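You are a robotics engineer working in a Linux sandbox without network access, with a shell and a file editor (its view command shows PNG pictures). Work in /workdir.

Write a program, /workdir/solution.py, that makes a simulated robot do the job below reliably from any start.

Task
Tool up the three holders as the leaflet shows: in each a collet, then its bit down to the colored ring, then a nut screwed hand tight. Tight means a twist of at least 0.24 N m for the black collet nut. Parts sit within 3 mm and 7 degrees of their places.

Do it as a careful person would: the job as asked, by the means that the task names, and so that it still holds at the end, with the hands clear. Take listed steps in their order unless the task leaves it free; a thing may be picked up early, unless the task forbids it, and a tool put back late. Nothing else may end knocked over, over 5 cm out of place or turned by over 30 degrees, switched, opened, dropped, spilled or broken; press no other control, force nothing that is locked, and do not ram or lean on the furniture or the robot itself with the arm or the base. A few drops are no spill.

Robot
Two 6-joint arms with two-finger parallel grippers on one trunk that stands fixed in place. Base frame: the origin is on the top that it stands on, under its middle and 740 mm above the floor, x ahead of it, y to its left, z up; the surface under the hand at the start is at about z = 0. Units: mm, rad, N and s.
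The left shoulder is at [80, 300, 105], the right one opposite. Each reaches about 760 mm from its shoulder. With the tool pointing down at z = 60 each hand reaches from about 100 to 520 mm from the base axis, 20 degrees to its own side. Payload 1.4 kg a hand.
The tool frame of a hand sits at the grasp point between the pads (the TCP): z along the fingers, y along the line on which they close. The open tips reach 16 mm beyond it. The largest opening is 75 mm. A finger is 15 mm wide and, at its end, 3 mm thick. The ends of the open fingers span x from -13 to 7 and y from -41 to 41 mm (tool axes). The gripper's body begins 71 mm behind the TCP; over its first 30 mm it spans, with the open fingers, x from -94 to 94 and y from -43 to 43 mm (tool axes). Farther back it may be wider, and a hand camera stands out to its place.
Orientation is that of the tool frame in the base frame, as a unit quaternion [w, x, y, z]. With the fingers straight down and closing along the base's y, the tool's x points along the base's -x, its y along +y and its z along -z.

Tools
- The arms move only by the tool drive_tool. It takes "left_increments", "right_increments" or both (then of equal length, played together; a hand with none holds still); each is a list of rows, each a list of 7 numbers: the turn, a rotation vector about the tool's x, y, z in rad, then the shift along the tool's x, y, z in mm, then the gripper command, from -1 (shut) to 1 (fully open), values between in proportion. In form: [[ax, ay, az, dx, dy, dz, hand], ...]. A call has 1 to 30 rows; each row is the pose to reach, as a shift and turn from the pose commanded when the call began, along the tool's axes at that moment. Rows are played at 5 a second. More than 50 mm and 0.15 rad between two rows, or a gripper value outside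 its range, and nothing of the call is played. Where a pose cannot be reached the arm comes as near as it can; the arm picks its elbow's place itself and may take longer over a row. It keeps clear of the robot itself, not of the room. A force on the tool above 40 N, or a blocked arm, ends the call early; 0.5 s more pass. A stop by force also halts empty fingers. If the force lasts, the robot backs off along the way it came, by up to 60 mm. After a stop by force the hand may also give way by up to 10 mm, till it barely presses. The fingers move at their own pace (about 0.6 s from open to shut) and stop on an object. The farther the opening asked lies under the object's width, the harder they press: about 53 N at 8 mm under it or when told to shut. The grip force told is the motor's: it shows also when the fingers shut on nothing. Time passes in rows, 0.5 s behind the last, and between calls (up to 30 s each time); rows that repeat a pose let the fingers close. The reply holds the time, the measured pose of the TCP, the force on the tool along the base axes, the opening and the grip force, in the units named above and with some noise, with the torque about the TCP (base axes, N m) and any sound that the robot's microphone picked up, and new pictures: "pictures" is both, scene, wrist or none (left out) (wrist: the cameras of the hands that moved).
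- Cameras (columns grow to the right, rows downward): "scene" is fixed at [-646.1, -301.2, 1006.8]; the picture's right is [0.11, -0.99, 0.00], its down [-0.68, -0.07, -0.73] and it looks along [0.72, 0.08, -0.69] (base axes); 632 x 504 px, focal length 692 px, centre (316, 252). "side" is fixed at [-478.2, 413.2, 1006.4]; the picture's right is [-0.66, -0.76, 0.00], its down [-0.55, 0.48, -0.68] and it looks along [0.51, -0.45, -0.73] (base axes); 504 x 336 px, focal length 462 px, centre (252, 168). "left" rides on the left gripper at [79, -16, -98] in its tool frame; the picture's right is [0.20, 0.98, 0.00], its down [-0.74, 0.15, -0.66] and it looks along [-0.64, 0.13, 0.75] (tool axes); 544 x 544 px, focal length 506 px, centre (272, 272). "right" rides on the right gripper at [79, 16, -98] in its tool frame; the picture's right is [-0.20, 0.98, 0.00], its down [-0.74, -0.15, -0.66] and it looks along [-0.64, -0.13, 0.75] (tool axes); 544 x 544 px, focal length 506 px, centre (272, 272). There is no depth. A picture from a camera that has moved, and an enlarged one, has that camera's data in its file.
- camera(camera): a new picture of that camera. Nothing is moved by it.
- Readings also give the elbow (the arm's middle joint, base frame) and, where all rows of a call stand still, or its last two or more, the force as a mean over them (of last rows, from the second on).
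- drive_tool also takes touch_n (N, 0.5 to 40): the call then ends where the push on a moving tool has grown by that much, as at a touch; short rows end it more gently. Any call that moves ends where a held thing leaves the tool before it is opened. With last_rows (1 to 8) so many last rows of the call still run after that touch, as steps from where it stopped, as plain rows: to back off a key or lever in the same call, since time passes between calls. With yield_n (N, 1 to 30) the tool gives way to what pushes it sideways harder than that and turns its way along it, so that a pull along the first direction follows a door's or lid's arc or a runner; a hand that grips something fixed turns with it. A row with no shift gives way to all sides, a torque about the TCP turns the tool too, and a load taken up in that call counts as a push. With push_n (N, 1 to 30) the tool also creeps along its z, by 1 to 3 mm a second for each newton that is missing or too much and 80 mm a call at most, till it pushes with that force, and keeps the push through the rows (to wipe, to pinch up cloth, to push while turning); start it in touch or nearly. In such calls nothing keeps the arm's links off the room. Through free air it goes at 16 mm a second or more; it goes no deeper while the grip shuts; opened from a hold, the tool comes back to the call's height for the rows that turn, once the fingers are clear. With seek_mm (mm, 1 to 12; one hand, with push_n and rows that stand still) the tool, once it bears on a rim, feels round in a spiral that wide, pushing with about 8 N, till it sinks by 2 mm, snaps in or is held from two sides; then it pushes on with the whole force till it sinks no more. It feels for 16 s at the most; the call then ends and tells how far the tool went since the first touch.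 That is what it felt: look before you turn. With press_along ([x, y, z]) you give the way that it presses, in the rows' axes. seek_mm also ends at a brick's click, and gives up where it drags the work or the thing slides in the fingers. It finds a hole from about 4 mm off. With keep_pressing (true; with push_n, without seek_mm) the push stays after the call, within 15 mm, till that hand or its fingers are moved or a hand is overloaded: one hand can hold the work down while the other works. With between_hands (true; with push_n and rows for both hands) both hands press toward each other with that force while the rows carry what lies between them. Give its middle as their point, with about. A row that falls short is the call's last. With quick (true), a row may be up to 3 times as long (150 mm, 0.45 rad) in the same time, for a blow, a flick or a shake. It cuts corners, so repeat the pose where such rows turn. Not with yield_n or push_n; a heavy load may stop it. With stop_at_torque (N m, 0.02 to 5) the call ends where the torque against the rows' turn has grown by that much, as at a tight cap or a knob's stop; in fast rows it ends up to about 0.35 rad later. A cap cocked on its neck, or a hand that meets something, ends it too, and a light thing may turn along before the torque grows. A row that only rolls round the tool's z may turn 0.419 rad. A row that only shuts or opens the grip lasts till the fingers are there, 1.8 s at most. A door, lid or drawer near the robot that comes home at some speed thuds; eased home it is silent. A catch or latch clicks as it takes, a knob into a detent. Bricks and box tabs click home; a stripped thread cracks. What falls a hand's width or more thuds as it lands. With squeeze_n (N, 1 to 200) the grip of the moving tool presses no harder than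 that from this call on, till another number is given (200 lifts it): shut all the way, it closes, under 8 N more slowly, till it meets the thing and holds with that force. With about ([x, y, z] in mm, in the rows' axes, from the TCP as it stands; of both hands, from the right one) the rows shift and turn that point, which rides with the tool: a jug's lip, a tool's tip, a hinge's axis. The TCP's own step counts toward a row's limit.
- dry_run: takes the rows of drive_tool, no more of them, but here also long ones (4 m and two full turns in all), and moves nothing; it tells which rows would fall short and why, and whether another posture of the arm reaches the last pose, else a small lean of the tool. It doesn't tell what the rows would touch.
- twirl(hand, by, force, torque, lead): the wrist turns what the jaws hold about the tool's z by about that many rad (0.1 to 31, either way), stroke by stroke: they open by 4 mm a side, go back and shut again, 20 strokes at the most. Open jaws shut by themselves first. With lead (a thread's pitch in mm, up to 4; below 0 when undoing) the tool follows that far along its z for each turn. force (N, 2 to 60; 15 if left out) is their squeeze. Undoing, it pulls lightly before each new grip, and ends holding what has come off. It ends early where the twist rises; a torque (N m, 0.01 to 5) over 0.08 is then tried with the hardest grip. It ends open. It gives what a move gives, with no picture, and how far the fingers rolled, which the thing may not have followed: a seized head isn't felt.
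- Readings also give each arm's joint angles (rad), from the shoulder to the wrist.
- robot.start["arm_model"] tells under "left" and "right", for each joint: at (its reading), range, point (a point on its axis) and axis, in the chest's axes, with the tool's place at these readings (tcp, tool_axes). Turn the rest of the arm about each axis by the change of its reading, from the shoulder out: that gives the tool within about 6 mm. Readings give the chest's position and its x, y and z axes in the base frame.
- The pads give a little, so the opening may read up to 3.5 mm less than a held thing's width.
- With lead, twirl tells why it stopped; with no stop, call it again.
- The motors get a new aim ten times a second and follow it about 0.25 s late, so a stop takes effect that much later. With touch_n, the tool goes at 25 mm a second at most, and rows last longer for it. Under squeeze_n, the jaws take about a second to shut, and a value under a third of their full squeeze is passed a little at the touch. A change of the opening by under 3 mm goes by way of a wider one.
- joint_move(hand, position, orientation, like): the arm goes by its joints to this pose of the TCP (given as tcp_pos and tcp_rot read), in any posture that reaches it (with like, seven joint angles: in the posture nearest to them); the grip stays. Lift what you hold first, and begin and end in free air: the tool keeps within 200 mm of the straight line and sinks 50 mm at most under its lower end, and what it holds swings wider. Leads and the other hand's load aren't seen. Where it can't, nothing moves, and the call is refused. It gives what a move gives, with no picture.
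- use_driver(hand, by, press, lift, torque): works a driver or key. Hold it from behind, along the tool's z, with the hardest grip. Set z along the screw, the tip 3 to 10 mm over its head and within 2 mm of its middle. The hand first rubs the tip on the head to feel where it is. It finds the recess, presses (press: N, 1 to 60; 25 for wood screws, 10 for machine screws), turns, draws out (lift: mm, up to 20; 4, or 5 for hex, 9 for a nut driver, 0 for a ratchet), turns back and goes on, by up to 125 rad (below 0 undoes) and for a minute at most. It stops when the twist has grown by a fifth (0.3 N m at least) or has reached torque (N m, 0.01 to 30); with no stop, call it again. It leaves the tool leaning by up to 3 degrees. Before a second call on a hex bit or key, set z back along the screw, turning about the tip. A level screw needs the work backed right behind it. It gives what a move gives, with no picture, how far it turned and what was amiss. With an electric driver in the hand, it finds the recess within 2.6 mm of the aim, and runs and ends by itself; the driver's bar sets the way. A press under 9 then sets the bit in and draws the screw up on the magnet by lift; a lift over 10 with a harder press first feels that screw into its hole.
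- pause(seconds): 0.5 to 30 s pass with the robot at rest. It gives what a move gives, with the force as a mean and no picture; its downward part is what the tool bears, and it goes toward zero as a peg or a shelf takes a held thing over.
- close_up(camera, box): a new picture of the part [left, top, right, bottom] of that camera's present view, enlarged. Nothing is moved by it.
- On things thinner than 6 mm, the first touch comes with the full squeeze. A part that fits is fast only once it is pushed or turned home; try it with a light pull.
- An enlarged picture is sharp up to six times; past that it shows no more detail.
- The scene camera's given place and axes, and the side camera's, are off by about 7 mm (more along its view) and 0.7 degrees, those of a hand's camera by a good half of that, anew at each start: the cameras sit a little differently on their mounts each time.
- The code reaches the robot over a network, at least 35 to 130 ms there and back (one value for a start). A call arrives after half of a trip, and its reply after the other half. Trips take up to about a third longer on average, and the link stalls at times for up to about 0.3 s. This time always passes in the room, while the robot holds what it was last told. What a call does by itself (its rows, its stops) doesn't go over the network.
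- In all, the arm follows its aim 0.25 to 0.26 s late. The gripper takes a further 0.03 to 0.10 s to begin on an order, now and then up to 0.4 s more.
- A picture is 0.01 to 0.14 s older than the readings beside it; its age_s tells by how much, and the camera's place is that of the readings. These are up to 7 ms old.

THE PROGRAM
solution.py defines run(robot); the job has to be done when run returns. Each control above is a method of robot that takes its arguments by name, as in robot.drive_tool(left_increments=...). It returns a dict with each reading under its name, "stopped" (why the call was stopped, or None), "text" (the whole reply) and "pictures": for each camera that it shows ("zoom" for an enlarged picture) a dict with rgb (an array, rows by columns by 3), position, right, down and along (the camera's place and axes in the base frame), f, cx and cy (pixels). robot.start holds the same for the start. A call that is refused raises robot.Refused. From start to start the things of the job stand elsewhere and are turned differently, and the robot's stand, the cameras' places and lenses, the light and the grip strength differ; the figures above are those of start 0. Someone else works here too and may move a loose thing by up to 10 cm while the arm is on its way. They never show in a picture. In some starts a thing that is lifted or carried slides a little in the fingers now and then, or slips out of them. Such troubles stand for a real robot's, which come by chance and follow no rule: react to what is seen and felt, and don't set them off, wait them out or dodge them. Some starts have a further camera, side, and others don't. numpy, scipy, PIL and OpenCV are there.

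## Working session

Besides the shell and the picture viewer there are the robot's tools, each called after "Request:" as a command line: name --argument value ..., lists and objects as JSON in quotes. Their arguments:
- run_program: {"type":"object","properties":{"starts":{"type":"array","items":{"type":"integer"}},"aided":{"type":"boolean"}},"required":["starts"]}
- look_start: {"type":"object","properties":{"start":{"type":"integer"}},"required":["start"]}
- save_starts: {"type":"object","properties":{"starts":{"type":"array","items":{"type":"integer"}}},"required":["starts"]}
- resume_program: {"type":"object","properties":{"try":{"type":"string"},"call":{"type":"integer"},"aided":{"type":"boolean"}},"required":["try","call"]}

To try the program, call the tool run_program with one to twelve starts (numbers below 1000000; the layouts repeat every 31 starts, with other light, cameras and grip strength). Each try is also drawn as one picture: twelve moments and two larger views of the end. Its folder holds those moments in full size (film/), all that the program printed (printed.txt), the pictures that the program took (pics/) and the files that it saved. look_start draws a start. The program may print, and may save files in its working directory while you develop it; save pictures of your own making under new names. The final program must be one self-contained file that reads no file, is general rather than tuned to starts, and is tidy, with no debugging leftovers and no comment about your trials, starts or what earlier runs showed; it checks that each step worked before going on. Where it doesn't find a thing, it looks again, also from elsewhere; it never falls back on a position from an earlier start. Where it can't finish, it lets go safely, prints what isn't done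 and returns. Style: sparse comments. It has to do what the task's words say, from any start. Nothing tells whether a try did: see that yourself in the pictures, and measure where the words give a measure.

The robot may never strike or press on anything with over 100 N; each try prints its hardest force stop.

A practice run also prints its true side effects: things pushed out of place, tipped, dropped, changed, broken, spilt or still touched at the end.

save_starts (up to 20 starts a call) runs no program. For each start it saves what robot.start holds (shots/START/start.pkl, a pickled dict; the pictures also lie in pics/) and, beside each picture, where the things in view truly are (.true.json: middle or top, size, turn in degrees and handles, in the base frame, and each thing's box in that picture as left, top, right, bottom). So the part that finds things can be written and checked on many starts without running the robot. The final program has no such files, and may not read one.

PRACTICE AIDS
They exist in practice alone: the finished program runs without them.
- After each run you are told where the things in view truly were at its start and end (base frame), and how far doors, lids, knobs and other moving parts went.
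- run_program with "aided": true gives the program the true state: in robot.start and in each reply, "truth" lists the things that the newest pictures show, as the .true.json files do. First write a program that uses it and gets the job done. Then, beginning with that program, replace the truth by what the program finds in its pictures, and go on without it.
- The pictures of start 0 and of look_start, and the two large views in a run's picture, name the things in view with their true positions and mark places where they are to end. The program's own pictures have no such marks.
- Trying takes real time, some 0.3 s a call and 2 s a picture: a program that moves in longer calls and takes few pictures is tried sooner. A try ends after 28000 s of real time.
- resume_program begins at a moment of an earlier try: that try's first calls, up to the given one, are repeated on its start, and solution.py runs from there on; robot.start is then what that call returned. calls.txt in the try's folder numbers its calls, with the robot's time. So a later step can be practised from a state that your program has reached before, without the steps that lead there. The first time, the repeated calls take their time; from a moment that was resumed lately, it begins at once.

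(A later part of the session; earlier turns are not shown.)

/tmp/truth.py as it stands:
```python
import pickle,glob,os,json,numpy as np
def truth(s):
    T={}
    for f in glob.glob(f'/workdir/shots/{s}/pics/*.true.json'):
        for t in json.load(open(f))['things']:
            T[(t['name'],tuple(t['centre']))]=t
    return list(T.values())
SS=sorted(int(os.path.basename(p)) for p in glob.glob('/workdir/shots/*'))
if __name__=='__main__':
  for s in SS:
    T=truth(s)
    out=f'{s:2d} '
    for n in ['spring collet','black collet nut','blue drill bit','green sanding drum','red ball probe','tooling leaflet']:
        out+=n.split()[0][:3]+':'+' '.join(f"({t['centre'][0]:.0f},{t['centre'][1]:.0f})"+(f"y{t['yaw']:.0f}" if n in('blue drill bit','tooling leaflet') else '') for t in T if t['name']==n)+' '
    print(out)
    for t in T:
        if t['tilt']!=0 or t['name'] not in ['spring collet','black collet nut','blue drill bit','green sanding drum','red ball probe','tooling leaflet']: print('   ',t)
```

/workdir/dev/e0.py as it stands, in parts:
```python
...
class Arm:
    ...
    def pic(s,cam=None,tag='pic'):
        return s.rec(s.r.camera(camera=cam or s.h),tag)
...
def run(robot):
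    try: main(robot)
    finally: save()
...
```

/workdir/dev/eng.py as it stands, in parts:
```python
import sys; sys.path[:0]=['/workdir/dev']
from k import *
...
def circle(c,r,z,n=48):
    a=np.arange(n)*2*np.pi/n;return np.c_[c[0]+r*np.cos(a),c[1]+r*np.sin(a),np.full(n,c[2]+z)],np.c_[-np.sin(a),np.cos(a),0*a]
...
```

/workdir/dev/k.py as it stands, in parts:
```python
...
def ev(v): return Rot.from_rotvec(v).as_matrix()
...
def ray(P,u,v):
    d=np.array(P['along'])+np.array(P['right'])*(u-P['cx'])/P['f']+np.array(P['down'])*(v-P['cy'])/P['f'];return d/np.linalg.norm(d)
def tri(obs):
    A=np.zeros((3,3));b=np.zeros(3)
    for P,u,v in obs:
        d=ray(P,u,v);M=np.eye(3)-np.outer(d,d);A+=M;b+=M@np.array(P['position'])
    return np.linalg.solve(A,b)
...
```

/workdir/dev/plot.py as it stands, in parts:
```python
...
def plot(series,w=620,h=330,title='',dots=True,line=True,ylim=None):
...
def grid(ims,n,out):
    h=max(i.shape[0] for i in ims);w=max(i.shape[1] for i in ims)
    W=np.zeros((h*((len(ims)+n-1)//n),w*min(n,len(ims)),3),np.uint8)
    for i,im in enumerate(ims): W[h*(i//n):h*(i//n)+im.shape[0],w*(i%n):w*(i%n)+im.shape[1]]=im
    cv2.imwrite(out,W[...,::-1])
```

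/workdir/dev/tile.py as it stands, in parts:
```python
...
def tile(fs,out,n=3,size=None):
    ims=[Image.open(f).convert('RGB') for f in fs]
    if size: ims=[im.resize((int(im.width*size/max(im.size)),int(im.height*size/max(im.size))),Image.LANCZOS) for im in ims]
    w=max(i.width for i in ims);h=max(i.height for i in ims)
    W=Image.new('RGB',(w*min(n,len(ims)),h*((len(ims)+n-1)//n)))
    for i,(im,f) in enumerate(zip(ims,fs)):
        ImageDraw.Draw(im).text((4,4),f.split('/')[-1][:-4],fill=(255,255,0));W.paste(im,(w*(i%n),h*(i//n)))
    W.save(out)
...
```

View /workdir/v/a.png

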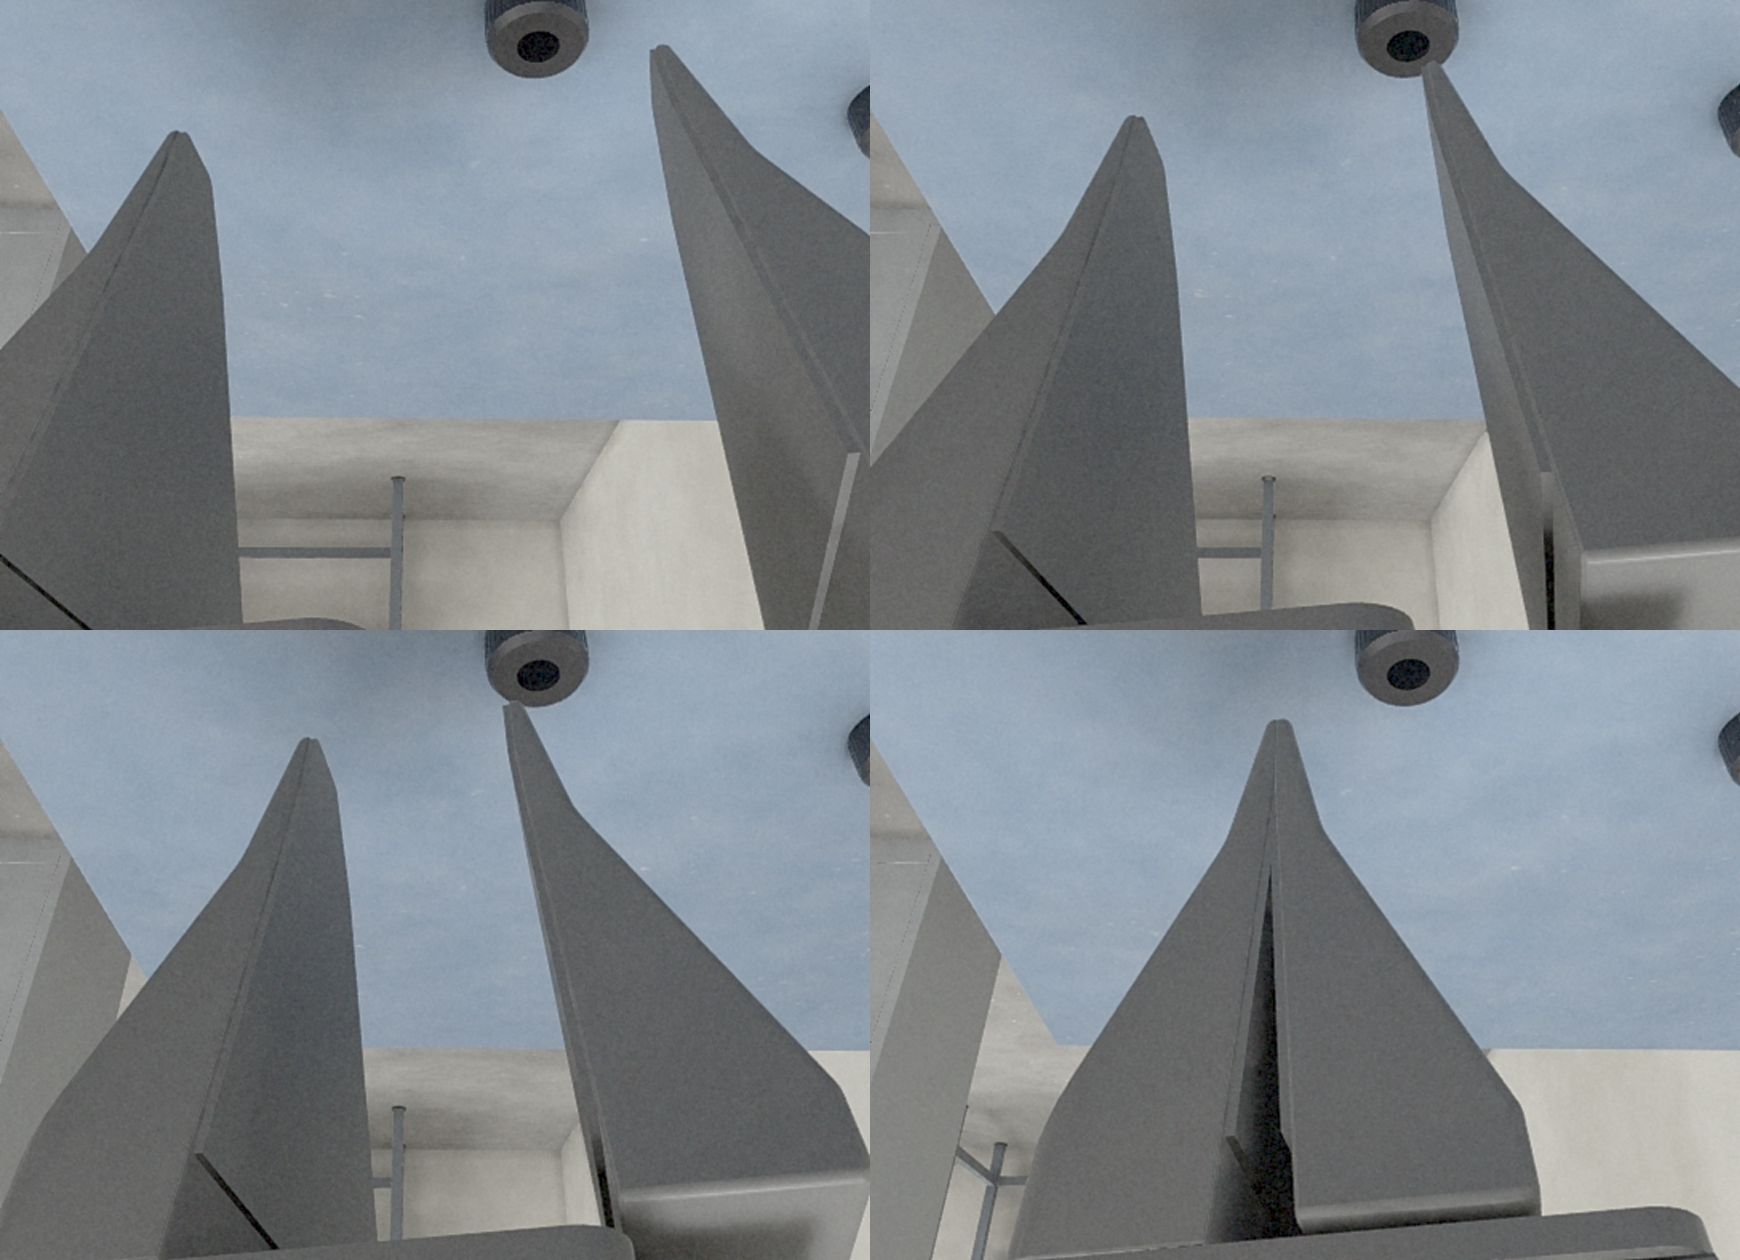

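View /workdir/v/b.png

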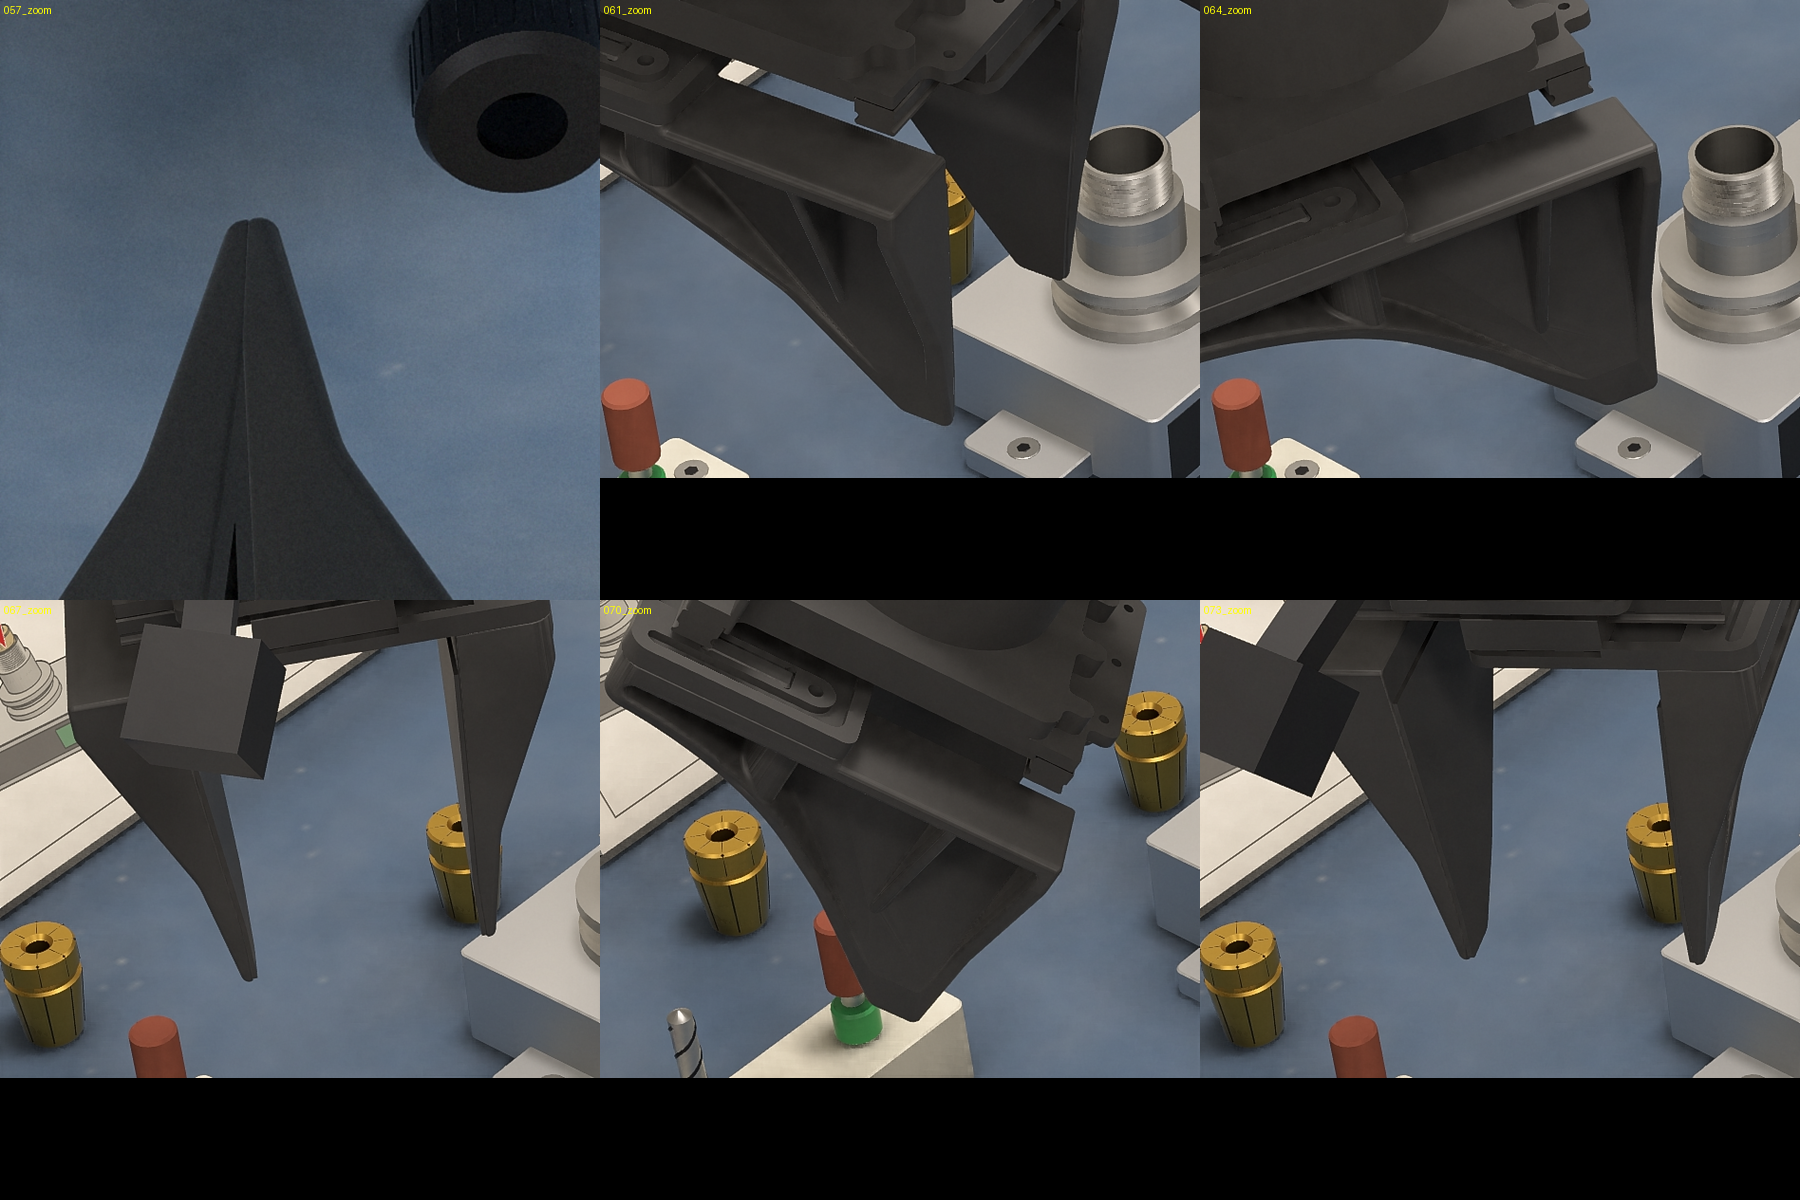

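```bash
cd /workdir; cat > dev/f2.py <<'E'
from k import *
CP=np.array([78.6,16.2,-97.1])+[-3.5,2.3,2.2];CR=ev(np.radians([-29.478,-36.243,96.799]))
def P(g,s): return dict(position=CP-[0,s*g/2,0],right=CR[:,0],down=CR[:,1],along=CR[:,2],f=505.9,cx=271.5,cy=271.5)
for n,s,o in [('LA',-1,{75:(106,233),30:(188,218),0:(249,208)}),('LB',-1,{75:(117,234),30:(199,220),15:(226,213)}),('LC',-1,{75:(132,265),60:(157,259),30:(210,250)}),('LE',-1,{75:(55,308),45:(122,293),30:(151,293),0:(222,283)}),('LF',-1,{30:(22,487),0:(115,447)}),
 ('RA',1,{75:(417,179),60:(385,184),0:(261,206)}),('RB',1,{75:(407,181),30:(315,199)}),('RC',1,{75:(407,208),30:(317,226)}),('RE',1,{75:(472,244),45:(393,253),0:(286,277)}),('RF',1,{30:(524,434),0:(406,446)})]:
    print(n,tri([(P(g,s),*uv) for g,uv in o.items()]))
def ony(g,s,u,v,y=0):
    p=P(g,s);d=ray(p,u,v);return p['position']+d*(y-p['position'][1])/d[1]
for u,v in [(113,233),(132,265),(138,330),(152,540),(20,433),(70,335)]: print(ony(75,-1,u,v))
for u,v in [(407,181),(407,208),(418,276),(474,540)]: print(ony(75,1,u,v))
E
cd dev; python3 f2.py; python3 -c "
import pickle,numpy as np
s=pickle.load(open('/workdir/shots/1/start.pkl','rb'));print(s.keys());print(s['pictures']['right'].keys());print(s['text'])"; cat ../runs/009_start1/calls.txt | head -20
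```

```text
LA [ 7.922 -1.311  9.053]
LB [ 4.741 -0.396 12.75 ]
LC [-5.208 -0.089 11.773]
LE [  8.051  -6.023 -16.825]
LF [ 16.857 -14.297 -60.506]
RA [7.969 1.949 8.914]
RB [ 5.92   0.083 11.421]
RC [-0.49  -0.536  9.135]
RE [  6.838   7.169 -16.032]
RF [ 11.044  23.508 -59.382]
[ 6.737  0.    10.189]
[-5.465  0.    11.5  ]
[-17.205   0.     -2.113]
[-48.943  -0.    -43.903]
[  9.967   0.    -49.308]
[  7.504   0.    -25.559]
[ 6.405  0.    11.119]
[-2.429  0.    12.452]
[-15.252   0.      0.626]
[-44.235   0.    -51.479]
dict_keys(['stopped', 'text', 'time', 'left_tcp_pos', 'left_tcp_rot', 'left_force', 'left_moment', 'left_finger_gap', 'left_finger_force', 'left_joint angles', 'left_elbow', 'right_tcp_pos', 'right_tcp_rot', 'right_force', 'right_moment', 'right_finger_gap', 'right_finger_force', 'right_joint angles', 'right_elbow', 'chest position', 'chest axes', 'pictures', 'arm_model'])
dict_keys(['position', 'right', 'down', 'along', 'f', 'cx', 'cy', 'age_s', 'rgb'])
time: 0.0
left_tcp_pos: [388.6, 219.7, 125.6]
left_tcp_rot: [-0.003, 0.004, 1.0, -0.01]
left_force: [-0.1, -0.2, -1.0]
left_moment: [-0.01, -0.02, -0.02]
left_finger_gap: 74.9
left_finger_force: 0.1
left_joint angles: [0.204, 0.431, 0.0, 1.299, 1.414, 1.55, 0.195]
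left_elbow: [187.0, 274.0, 345.0]
right_tcp_pos: [399.2, -292.4, 122.9]
right_tcp_rot: [-0.004, 0.004, 1.0, 0.011]
right_force: [0.1, 0.9, 0.0]
right_moment: [0.01, 0.0, -0.01]
right_finger_gap: 74.9
right_finger_force: 0.1
right_joint angles: [0.009, 0.447, 0.0, 1.286, 1.417, 1.548, 0.017]
right_elbow: [194.0, -299.1, 343.1]
chest position: [0.1, 0.1, 105.1]
chest axes: [[1.0, 0.0, 0.0], [0.0, 1.0, 0.0], [0.0, 0.0, 1.0]]
1 0.9 s joint_move
2 2.5 s drive_tool
3 2.5 s close_up
4 4.2 s drive_tool
5 4.3 s close_up
6 6.6 s drive_tool
7 6.7 s close_up
8 10.7 s drive_tool
9 10.7 s close_up
10 13.7 s drive_tool
11 13.8 s close_up
12 16.9 s drive_tool
13 17.0 s close_up
14 20.7 s drive_tool
15 20.8 s close_up
16 23.4 s drive_tool
17 23.4 s close_up
18 26.6 s drive_tool
19 26.6 s close_up
20 29.0 s drive_tool
```

```bash
mkdir -p /workdir/src; cd /workdir/src; cat > a_geo.py <<'E'
"""Tools up three holders: a collet, then its bit, then a nut screwed hand tight."""
import itertools
import math
from functools import cached_property

import cv2
import numpy as np
from numpy.linalg import inv, norm
from scipy.spatial.transform import Rotation

UP = np.array([0., 0., 1.])
RNG = np.random.default_rng(0)


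class Trouble(Exception):
    """A step did not work."""


# ---------------------------------------------------------------- geometry

def rx(a):
    c, s = math.cos(a), math.sin(a)
    return np.array([[1, 0, 0], [0, c, -s], [0, s, c]])


def ry(a):
    c, s = math.cos(a), math.sin(a)
    return np.array([[c, 0, s], [0, 1, 0], [-s, 0, c]])


def rz(a):
    c, s = math.cos(a), math.sin(a)
    return np.array([[c, -s, 0], [s, c, 0], [0, 0, 1]])


def turn(vector):
    return cv2.Rodrigues(np.asarray(vector, float))[0]


def rotvec(R):
    return Rotation.from_matrix(R).as_rotvec()


def pose(p=(0, 0, 0), R=np.eye(3)):
    T = np.eye(4)
    T[:3, :3], T[:3, 3] = R, p
    return T


def apply(T, X):
    return np.asarray(X, float) @ T[:3, :3].T + T[:3, 3]


def shifted(T, d):
    return pose(T[:3, 3] + d, T[:3, :3])


def about(centre, R):
    return pose(centre - R @ centre, R)


def unit(v):
    return v / np.maximum(norm(v, axis=-1, keepdims=True), 1e-9)


def wrap(a):
    return (a + math.pi) % (2 * math.pi) - math.pi


def between(a, b):
    """The least rotation that takes direction a to direction b."""
    axis = np.cross(a, b)
    return turn(unit(axis) * math.atan2(norm(axis), a @ b))


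def downward(yaw, tilt):
    """Fingers down, then tipped forward by tilt."""
    return rz(yaw) @ ry(math.pi - tilt)


LOW = np.array([-2.583, -1.536, 0.035, -1.536, 0.035, -2.059])
HIGH = np.array([3.019, 2.059, 3.054, 1.536, 3.107, 2.059])


def chain(side, q):
    """Frames of the six joints and of the tool; side is 1 for the right arm, -1 for the left."""
    steps = [((60, -300 * side, 105), rz(side * q[0])), ((20, 0, 0), ry(q[1])),
             ((0, 0, 264), ry(q[2] - math.pi / 2)), ((245, 0, 60), ry(q[3])),
             ((73.95, 0, 0), rz(side * (math.pi / 2 - q[4]))), ((0, 0, 0), rx(side * q[5])),
             ((166.33, 0, -44), ry(math.pi / 2))]
    return list(itertools.accumulate((pose(*step) for step in steps), np.matmul))


def forward(side, q):
    return chain(side, q)[-1]


def inverse(side, T, margin=0.03):
    R = T[:3, :3]
    w = apply(T, (-44, 0, -166.33)) - (60, -300 * side, 105)
    heading = math.atan2(w[1], w[0])
    B = rz(-heading) @ R
    pitch, swing = math.atan2(-B[2, 2], B[0, 2]), math.asin(min(1, max(-1, B[1, 2])))
    u = math.hypot(w[0], w[1]) - 73.95 * math.cos(pitch) - 20
    v = w[2] + 73.95 * math.sin(pitch)
    fore = math.hypot(245, 60)
    c = (u * u + v * v - 264 ** 2 - fore ** 2) / (2 * 264 * fore)
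    if abs(c) > 0.985:
        return None
    bend = math.acos(c)
    q2 = math.atan2(u, v) - math.atan2(fore * math.sin(bend), 264 + fore * c)
    q3 = bend + math.atan2(60, 245)
    C = (ry(pitch) @ rz(swing)).T @ B @ ry(-math.pi / 2)
    q = np.array([side * heading, q2, q3, pitch - q2 - q3 + math.pi / 2,
                  math.pi / 2 - side * swing, side * math.atan2(C[2, 1], C[1, 1])])
    return q if np.all((q > LOW + margin) & (q < HIGH - margin)) else None


def jacobian(side, q, point=None):
    F = chain(side, q)
    point = F[6][:3, 3] if point is None else point
    axes = np.array([side * F[0][:3, 2], F[1][:3, 1], F[2][:3, 1], F[3][:3, 1],
                     -side * F[4][:3, 2], side * F[5][:3, 0]])
    return np.vstack([np.cross(axes, [point - f[:3, 3] for f in F[:6]]).T, axes.T])

E
cat > b_fit.py <<'E'

# ---------------------------------------------------------------- fitting outlines to pictures

def segment(a, b, step):
    a, b = np.array(a, float), np.array(b, float)
    n = max(3, round(norm(b - a) / step))
    return np.hstack([a + (np.arange(n)[:, None] + 0.5) / n * (b - a), np.tile(unit(b - a), (n, 1))])


class Lathe:
    """A turned body: its section as (r, z), and which corners and walls of it show as edges."""

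    def __init__(self, section, rings, walls=(), at=(0, 0, 0)):
        self.section, self.rings, self.walls = np.array(section, float), rings, walls
        self.at = np.array(at, float)
        corners = np.where(self.section == (0, np.nan), (-1, 0), self.section) + (0, 5)
        solid = cv2.fillPoly(np.zeros((450, 150), np.uint8), [np.int32(corners * 80)], 1, shift=4)
        self.solid = cv2.erode(solid, np.ones((3, 3), np.uint8)) > 0

    def edges(self, eye):
        out = []
        for r, z in self.section[self.rings]:
            a = np.linspace(0, 2 * math.pi, int(24 + 2 * r), endpoint=False)
            c, s = np.cos(a), np.sin(a)
            out.append(np.c_[r * c, r * s, z + 0 * a, -s, c, 0 * a])
        e = eye - self.at
        for (r0, z0), (r1, z1) in (self.section[i:i + 2] for i in self.walls):
            half = math.acos(np.clip((r0 + (r1 - r0) / (z1 - z0) * (e[2] - z0)) / norm(e[:2]), -1, 1))
            for a in math.atan2(e[1], e[0]) + np.array([-half, half]):
                out.append(segment(rz(a) @ (r0, 0, z0), rz(a) @ (r1, 0, z1), 2))
        return np.vstack(out) + np.r_[self.at, 0, 0, 0]

    def holds(self, X):
        X = X - self.at
        r, z = np.hypot(X[..., 0], X[..., 1]) * 5 + 0.5, X[..., 2] * 5 + 25.5
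        return self.solid[np.clip(z, 0, 449).astype(int), np.minimum(r, 149).astype(int)]


class Block:
    def __init__(self, length, width, height):
        self.half = np.array([length, width, height]) / 2

    def edges(self, eye):
        x, y, h = self.half
        return np.vstack([line for z in (0, 2 * h) for s in (-1, 1) for line in (
            segment((5 - x, s * y, z), (x - 5, s * y, z), 5), segment((s * x, 4 - y, z), (s * x, y - 4, z), 5))])

    def holds(self, X):
        return (abs(X - UP * self.half) < self.half - 0.15).all(-1)


class Wire:
    """Edges that always show, as runs of points."""

    def __init__(self, runs, step):
        self.points = np.vstack([segment(a, b, step) for run in runs for a, b in zip(run, run[1:])])

    def edges(self, eye):
        return self.points

    def holds(self, X):
        return np.zeros(X.shape[:-1], bool)


def hidden(bodies, X, eye):
    rays = X[:, None] + unit(eye - X)[:, None] * np.geomspace(0.4, 130, 56)[:, None]
    return np.any([body.holds(rays).any(1) for body in bodies], axis=0)


class Picture:
    def __init__(self, shot):
        self.rgb, self.f, self.centre = shot['rgb'], shot['f'], np.array([shot['cx'], shot['cy']])
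        self.size = np.array(self.rgb.shape[1::-1])
        u, _, v = np.linalg.svd(np.array([shot['right'], shot['down'], shot['along']], float).T)
        self.pose = pose(shot['position'], u @ v)

    def pixel(self, Y):
        return self.centre + self.f * Y[..., :2] / np.maximum(Y[..., 2:], 1)

    def ray(self, uv):
        xy = (np.asarray(uv) - self.centre) / self.f
        return unit(np.concatenate([xy, np.ones_like(xy[..., :1])], -1))

    def shows(self, Y, border=4):
        uv = self.pixel(Y)
        return (Y[..., 2] > 30) & ((uv > border) & (uv < self.size - border)).all(-1)

    @cached_property
    def tone(self):
        return cv2.GaussianBlur(np.sqrt(self.rgb.astype(np.float32) + 8), (0, 0), 1.0)

    @cached_property
    def gradient(self):
        gx, gy = cv2.Sobel(self.tone, -1, 1, 0) / 8, cv2.Sobel(self.tone, -1, 0, 1) / 8
        g = np.sqrt(((gx + 1j * gy) ** 2).sum(2))
        return g, np.median(abs(g))

    @cached_property
    def edge_distance(self):
        """For each of eight directions, how far it is to an edge that faces that way."""
        g, noise = self.gradient
        gx, gy = (np.int16(np.clip(part * 50 / noise, -2e4, 2e4)) for part in (g.real, g.imag))
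        edge = cv2.Canny(gx, gy, 130, 220, L2gradient=True) > 0
        facing = np.angle(g) * 8 / math.pi
        return np.array([cv2.distanceTransform(np.uint8(~edge | (abs((facing - k + 4) % 8 - 4) > 1)), cv2.DIST_L2, 3)
                         for k in range(8)])

    def nearest_edge(self, uv, normal, reach):
        """Offset along each normal to the likeliest edge, and that edge's weight from 0 to 1."""
        t = np.arange(-reach - 1, reach + 1.01, 0.5)
        profile = 0
        for k in (-1.5, 0, 1.5):
            at = np.float32(uv[:, None] + t[:, None] * normal[:, None] + k * normal[:, None, ::-1] * (1, -1) - 0.5)
            profile = profile + cv2.remap(self.tone, at, None, cv2.INTER_LINEAR, borderMode=cv2.BORDER_REPLICATE) / 3
        g = norm(profile[:, 2:] - profile[:, :-2], axis=2) / self.gradient[1]
        a, b, c, t = g[:, :-2], g[:, 1:-1], g[:, 2:], t[2:-2]
        merit = ((b >= a) & (b > c)) * np.minimum(b, 7 + 0.1 * b) * np.exp(-(t / reach) ** 2)
        i = np.arange(len(uv)), merit.argmax(1)
        offset = t[i[1]] + 0.25 * (a[i] - c[i]) / np.minimum(a[i] - 2 * b[i] + c[i], -1e-6)
        return offset, np.where(merit[i] > 0, np.clip((b[i] - 1.5) / 3, 0, 1), 0)


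class Fit:
    """The pose T of bodies in a camera's frame, found from their edges.

    spread maps six standard normal numbers to a shift and a turn about pivot, away from the guess."""

    def __init__(self, bodies, guess, pivot, spread, covered=None):
        self.bodies, self.guess, self.spread, self.covered = bodies, guess, spread, covered
        self.pivot, self.u = np.array(pivot, float), np.zeros(6)
        self.score, self.count = 0., 0

    @property
    def T(self):
        d = self.spread @ self.u
        return shifted(about(apply(self.guess, self.pivot), turn(d[3:])) @ self.guess, d[:3])

    def outline(self):
        T = self.T
        eye = inv(T)[:3, 3]
        E = np.vstack([body.edges(eye) for body in self.bodies])
        E = E[~hidden(self.bodies, E[:, :3], eye)]
        return E[~self.covered(apply(T, E[:, :3]))] if self.covered and len(E) else E

    def project(self, picture, E):
        """Pixels, image normals and pixel motion per u of the points that the picture shows."""
        T = self.T
        Y = apply(T, E[:, :3])
        keep = picture.shows(Y)
        Y = Y[keep]
        uv = picture.pixel(Y)
        normal = unit(picture.pixel(Y + 0.05 * E[keep, 3:] @ T[:3, :3].T) - uv)[:, ::-1] * (1, -1)
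        moves = self.spread[:3].T + np.cross(self.spread[3:].T, (Y - apply(T, self.pivot))[:, None])
        J = picture.f / Y[:, None, 2:] * (moves[..., :2] - (Y[:, :2] / Y[:, 2:])[:, None] * moves[..., 2:])
        return uv, normal, J

    def search(self, picture, tries=3000):
        uv, normal, J = self.project(picture, self.outline())
        if len(uv) < 15:
            return self
        pick = RNG.permutation(len(uv))[:260]
        uv, J = np.float32(uv[pick].ravel()), np.float32(J[pick].transpose(1, 0, 2).reshape(6, -1))
        w, h = picture.size
        layer = np.round(np.arctan2(normal[pick, 1], normal[pick, 0]) * 8 / math.pi).astype(int) % 8 * w * h
        table = picture.edge_distance.ravel()

        def cost(U, cap):
            at = (uv + np.float32(U - self.u) @ J).astype(np.int32)
            d = table[layer + np.clip(at[:, 1::2], 0, h - 1) * w + np.clip(at[:, ::2], 0, w - 1)]
            return np.minimum(d, cap).mean(1) / cap + 0.002 * (U ** 2).sum(1)

        U = np.vstack([self.u, RNG.normal(size=(tries, 6)) * 1.3])
        U = U[np.argsort(np.concatenate([cost(part, 9) for part in np.array_split(U, 8)]))[:160]]
        for cap, rounds in ((7, 20), (4, 30), (2.5, 30)):
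            costs = cost(U, cap)
            for _ in range(rounds):
                a, b, c = (U[RNG.permutation(len(U))] for _ in range(3))
                near = norm((U[:, None] - U[np.argsort(costs)[:24]]) * norm(J, axis=1), axis=2).argmin(1)
                base = np.where(RNG.random((len(U), 1)) < 0.5, U[np.argsort(costs)[near]], c)
                trial = base + (a - b) * RNG.uniform(0, 0.9, (len(U), 1)) ** 2
                new = cost(trial, cap)
                U, costs = np.where((new < costs)[:, None], trial, U), np.minimum(new, costs)
        self.u = U[costs.argmin()]
        return self

    def refine(self, pictures, reaches=(4, 3, 2.5, 2)):
        for reach in reaches:
            E = self.outline()
            A, offset, weight = [], [], []
            for picture in pictures:
                uv, normal, J = self.project(picture, E)
                if len(uv):
                    d, w = picture.nearest_edge(uv, normal, reach)
                    A.append((J * normal[:, None]).sum(2)), offset.append(d), weight.append(w)
            if not A:
                self.score, self.count = 0., 0
                break
            A, offset, weight = np.vstack(A), np.concatenate(offset), np.concatenate(weight)
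            step = np.zeros(6)
            for scale in reach * np.array([1, 0.7, 0.5, 0.4, 0.35, 0.35]):
                w = weight / (1 + ((A @ step - offset) / scale) ** 2) ** 2
                step = np.linalg.solve(A.T @ (A * w[:, None]) + 2 * np.eye(6), A.T @ (w * offset) - 2 * self.u)
            self.u = self.u + step
            self.score, self.count = np.mean(weight * (abs(A @ step - offset) < 1.2)), len(offset)
        return self

E
cat > ../dev/lib.py <<'E'
import sys,glob,pickle,os,json,time
sys.path[:0]=['/workdir/dev','/tmp']
for _f in sorted(glob.glob('/workdir/src/[a-y]_*.py')): exec(compile(open(_f).read(),_f,'exec'))
import plot
np.set_printoptions(precision=3,suppress=True,linewidth=170)
def start(s): return pickle.load(open(f'/workdir/shots/{s}/start.pkl','rb'))
def overlay(pic,fits,label='',gamma=.75,scale=1):
    im=(255*(pic.rgb/255.)**gamma).astype(np.uint8);im=cv2.resize(im,None,fx=scale,fy=scale,interpolation=cv2.INTER_CUBIC)
    for F in fits:
        uv,n,_=F.project(pic,F.outline())
        if not len(uv): continue
        d,w=pic.nearest_edge(uv,n,2)
        for p,g in zip(uv,(abs(d)<1.2)&(w>.3)): cv2.circle(im,tuple(np.round((p*scale-.5)*16).astype(int)),14,(0,255,0) if g else (255,0,255),-1,cv2.LINE_AA,4)
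    cv2.putText(im,label,(5,15),0,.5,(255,255,0));return im
E
cat > ../dev/t1.py <<'E'
from lib import *
from truth import SS
MOUNT={'right':pose((78.6,16.2,-97.1),turn(np.radians([-29.478,-36.243,96.799]))),'left':pose((78.6,-16.3,-98.1),turn(np.radians([-34.35,-27.981,74.687])))}
P=dict(ay=1.9,ax=7.,az=10.,ex=7.5,ey=6.7,ez=-16.5,fx=13,fy=20.,fz=-55.,cx=-5.,cz=12.,dx=-45.,dz=-45.)
def runs(P,g=75):
    out=[]
    for s in(-1,1):
        f=lambda x,y,z:(x,s*(g/2+y),z)
        out+=[[f(P['fx'],P['fy'],P['fz']),f(P['ex'],P['ey'],P['ez']),f(P['ax'],P['ay'],P['az'])],[f(P['cx'],0,P['cz']),f(P['dx'],0,P['dz'])]]
    return out
ims=[]
for h in('right','left'):
  O=[]
  for s in SS:
    S=start(s);pic=Picture(S['pictures'][h]);q=np.array(S[h+'_joint angles'])[[0,1,3,4,5,6]]
    tool=pose(S[h+'_tcp_pos'],Rotation.from_quat(np.roll(S[h+'_tcp_rot'],-1)).as_matrix())
    t=time.time();F=Fit([Wire(runs(P),2)],inv(MOUNT[h]),MOUNT[h][:3,3],np.diag([4,4,4,.007,.007,.007])).search(pic).refine([pic])
    M=inv(F.T);O.append(np.r_[M[:3,3]-MOUNT[h][:3,3],np.degrees(rotvec(M[:3,:3]@MOUNT[h][:3,:3].T)),F.score])
    print(h,s,O[-1],round(time.time()-t,2),pic.f,S[h+'_finger_gap'])
    if s in(0,1,3): ims.append(overlay(pic,[F],f'{s}'))
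  print(np.mean(O,0),np.std(O,0))
plot.grid(ims,3,'/workdir/v/a.png')
E
cd ../dev; python3 t1.py
```

```text
right 0 [-2.518 -2.639 -3.843 -0.128 -0.189  0.188  0.685] 0.13 505.9 74.9
right 1 [-2.72   2.056 -0.601 -0.246 -0.281  0.166  0.658] 0.11 505.9 74.9
right 3 [ 1.258  1.773 -6.903 -0.125 -0.27   0.095  0.65 ] 0.11 505.9 74.9
right 5 [-1.152  2.404 -4.445 -0.274 -0.317  0.183  0.669] 0.11 505.9 74.9
right 6 [-2.022 -1.518 -5.257 -0.178 -0.29   0.239  0.723] 0.1 505.9 75.0
right 7 [ 1.846  3.215 -4.085 -0.453 -0.161  0.309  0.626] 0.11 505.9 75.0
right 8 [ 3.179 -0.342 -3.354 -0.212 -0.137  0.19   0.645] 0.11 505.9 74.9
right 9 [ 2.117  2.743 -6.891 -0.235 -0.213  0.147  0.696] 0.11 505.9 74.9
right 10 [  2.813  -1.894 -10.936  -0.18   -0.307   0.31    0.634] 0.11 505.9 75.0
right 11 [-0.721  0.202 -4.429 -0.316 -0.293  0.277  0.618] 0.1 505.9 75.0
right 12 [ 3.703 -6.352 -9.581 -0.04  -0.221  0.308  0.698] 0.11 505.9 74.9
right 13 [ 1.442 -0.148 -5.097 -0.305 -0.279  0.275  0.618] 0.11 505.9 75.1
right 14 [ 1.429  3.423 -7.852 -0.204 -0.289  0.157  0.648] 0.1 505.9 74.9
right 15 [ 6.166 -2.468 -4.269 -0.047 -0.132  0.186  0.646] 0.1 505.9 75.0
right 16 [-3.026 -2.045 -3.976 -0.321 -0.286  0.313  0.69 ] 0.1 505.9 75.0
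right 17 [-2.851 -4.653 -1.287 -0.171 -0.245  0.293  0.658] 0.11 505.9 75.1
right 18 [ 2.708 -0.223 -5.586 -0.423 -0.168  0.334  0.699] 0.11 505.9 74.9
right 19 [ 1.647 -1.837 -2.987 -0.278 -0.211  0.318  0.67 ] 0.1 505.9 75.1
right 20 [-6.756 -1.872 -1.69  -0.206 -0.237  0.212  0.712] 0.1 505.9 75.0
right 21 [ 0.561  0.818 -3.199 -0.213 -0.172  0.2    0.689] 0.11 505.9 74.9
right 22 [ 1.417  0.572 -5.287 -0.354 -0.322  0.273  0.626] 0.11 505.9 74.9
right 23 [-5.168  0.869  0.481 -0.159 -0.096  0.093  0.761] 0.1 505.9 75.0
right 24 [-1.45  -2.711 -7.252 -0.23  -0.222  0.283  0.689] 0.11 505.9 75.1
right 25 [ 1.758  1.748 -5.998 -0.12  -0.119  0.12   0.733] 0.11 505.9 74.9
right 26 [ 2.038 -4.11  -9.809 -0.154 -0.275  0.321  0.659] 0.11 505.9 75.0
right 27 [  1.727   1.519 -11.438  -0.315  -0.301   0.298   0.618] 0.11 505.9 75.0
right 28 [ 2.242 -5.776 -1.122 -0.024 -0.037  0.199  0.709] 0.11 505.9 75.0
right 29 [ 3.306 -2.476 -9.243 -0.139 -0.211  0.295  0.708] 0.1 505.9 74.9
right 30 [-1.141 -2.921 -4.707 -0.144 -0.206  0.244  0.721] 0.1 505.9 74.9
right 31 [-0.974 -2.158 -3.547  0.02  -0.106  0.117  0.727] 0.11 505.9 75.0
right 32 [-4.548 -3.425 -4.823 -0.067 -0.229  0.183  0.724] 0.11 505.9 75.0
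right 33 [-6.068 -5.978  0.635 -0.171 -0.207  0.301  0.692] 0.11 505.9 75.0
right 35 [ 0.318 -0.652 -5.862 -0.172 -0.251  0.239  0.652] 0.11 505.9 75.1
right 36 [ 2.257  1.114 -2.645 -0.237 -0.119  0.174  0.672] 0.11 505.9 75.1
right 64 [ 4.124  2.392 -5.257 -0.365 -0.174  0.284  0.713] 0.1 505.9 74.9
right 66 [  0.252  -0.934 -11.336  -0.206  -0.397   0.209   0.608] 0.11 505.9 75.0
right 67 [ 3.896  1.521 -9.879 -0.277 -0.233  0.215  0.626] 0.1 505.9 75.0
[ 0.3   -0.831 -5.226 -0.207 -0.222  0.231  0.675] [2.974 2.607 3.148 0.106 0.075 0.069 0.039]
left 0 [-2.602  0.899  0.038  0.193 -0.101 -0.18   0.73 ] 0.1 505.9 74.9
left 1 [ 1.631  1.005 -6.375  0.115 -0.149 -0.202  0.723] 0.1 505.9 74.9
left 3 [ 2.75  -0.855 -8.646  0.112 -0.167 -0.155  0.695] 0.11 505.9 74.9
left 5 [-1.875 -4.332 -8.15   0.284 -0.293 -0.11   0.601] 0.12 505.9 74.9
left 6 [-5.941  0.083 -3.08   0.357 -0.242 -0.271  0.693] 0.11 505.9 75.0
left 7 [-0.741 -4.206 -6.009  0.26  -0.402 -0.153  0.706] 0.1 505.9 75.0
left 8 [-2.519 -1.136 -0.971  0.381 -0.249 -0.24   0.654] 0.1 505.9 74.9
left 9 [ 0.941 -4.172 -5.931  0.356 -0.294 -0.208  0.653] 0.1 505.9 74.9
left 10 [-5.217  1.276 -0.602  0.132 -0.267 -0.173  0.685] 0.11 505.9 75.0
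left 11 [  0.005  -0.113 -10.438   0.244  -0.368  -0.288   0.655] 0.1 505.9 75.0
left 12 [ 7.246 -0.781 -7.934  0.222 -0.147 -0.259  0.654] 0.1 505.9 74.9
left 13 [  6.802  -5.892 -10.417   0.308  -0.196  -0.173   0.71 ] 0.1 505.9 75.1
left 14 [-1.508 -2.396 -3.457  0.191 -0.316 -0.124  0.697] 0.1 505.9 74.9
left 15 [-7.302  4.629  3.361  0.075 -0.148 -0.193  0.727] 0.1 505.9 75.0
left 16 [ 5.351 -0.24  -8.147  0.294 -0.107 -0.231  0.724] 0.1 505.9 75.0
left 17 [ 1.808 -0.673 -6.744  0.093 -0.148 -0.15   0.668] 0.1 505.9 75.1
left 18 [-0.522  0.611 -4.324  0.216 -0.214 -0.208  0.68 ] 0.1 505.9 74.9
left 19 [-7.717  1.281 -1.717  0.146 -0.254 -0.145  0.669] 0.1 505.9 75.1
left 20 [ 1.256  1.801 -8.478  0.235 -0.157 -0.274  0.736] 0.11 505.9 75.0
left 21 [-5.303  2.812 -1.66   0.172 -0.18  -0.202  0.744] 0.1 505.9 74.9
left 22 [ 4.338 -1.835 -2.802  0.403  0.191 -0.167  0.709] 0.11 505.9 74.9
left 23 [-0.035 -1.452 -5.852  0.319 -0.26  -0.209  0.655] 0.1 505.9 75.0
left 24 [ 8.169 -0.463 -9.98   0.132 -0.155 -0.2    0.644] 0.1 505.9 75.1
left 25 [ 4.595 -0.431 -5.275  0.166 -0.116 -0.167  0.696] 0.1 505.9 74.9
left 26 [ 0.433  1.391 -6.818  0.115 -0.263 -0.215  0.659] 0.11 505.9 75.0
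left 27 [-0.618  0.553 -2.264  0.191 -0.243 -0.22   0.675] 0.11 505.9 75.0
left 28 [ 2.092  2.897 -4.626  0.173 -0.177 -0.261  0.69 ] 0.11 505.9 75.0
left 29 [-0.025  5.753 -8.029  0.087 -0.233 -0.303  0.701] 0.11 505.9 74.9
left 30 [ 2.687 -4.921 -6.392  0.111 -0.259 -0.117  0.685] 0.1 505.9 74.9
left 31 [ 3.244 -0.374 -5.893  0.208 -0.183 -0.217  0.661] 0.11 505.9 75.0
left 32 [-6.72   1.758  1.015  0.375 -0.321 -0.31   0.681] 0.1 505.9 75.0
left 33 [ 4.783  2.82  -7.222  0.164 -0.213 -0.302  0.67 ] 0.1 505.9 75.0
left 35 [-0.462 -0.998 -6.547  0.155 -0.246 -0.155  0.632] 0.11 505.9 75.1
left 36 [ 0.681  4.471  1.376  0.03  -0.055 -0.158  0.661] 0.1 505.9 75.1
left 64 [-1.724 -0.067 -4.391  0.197 -0.188 -0.196  0.73 ] 0.1 505.9 74.9
left 66 [-2.561 -4.394 -6.018  0.211 -0.263 -0.09   0.634] 0.1 505.9 75.0
left 67 [ 1.122 -1.858 -7.379  0.227 -0.177 -0.159  0.614] 0.1 505.9 75.0
[ 0.177 -0.204 -5.048  0.207 -0.204 -0.2    0.681] [3.94  2.665 3.382 0.093 0.099 0.056 0.034]
```

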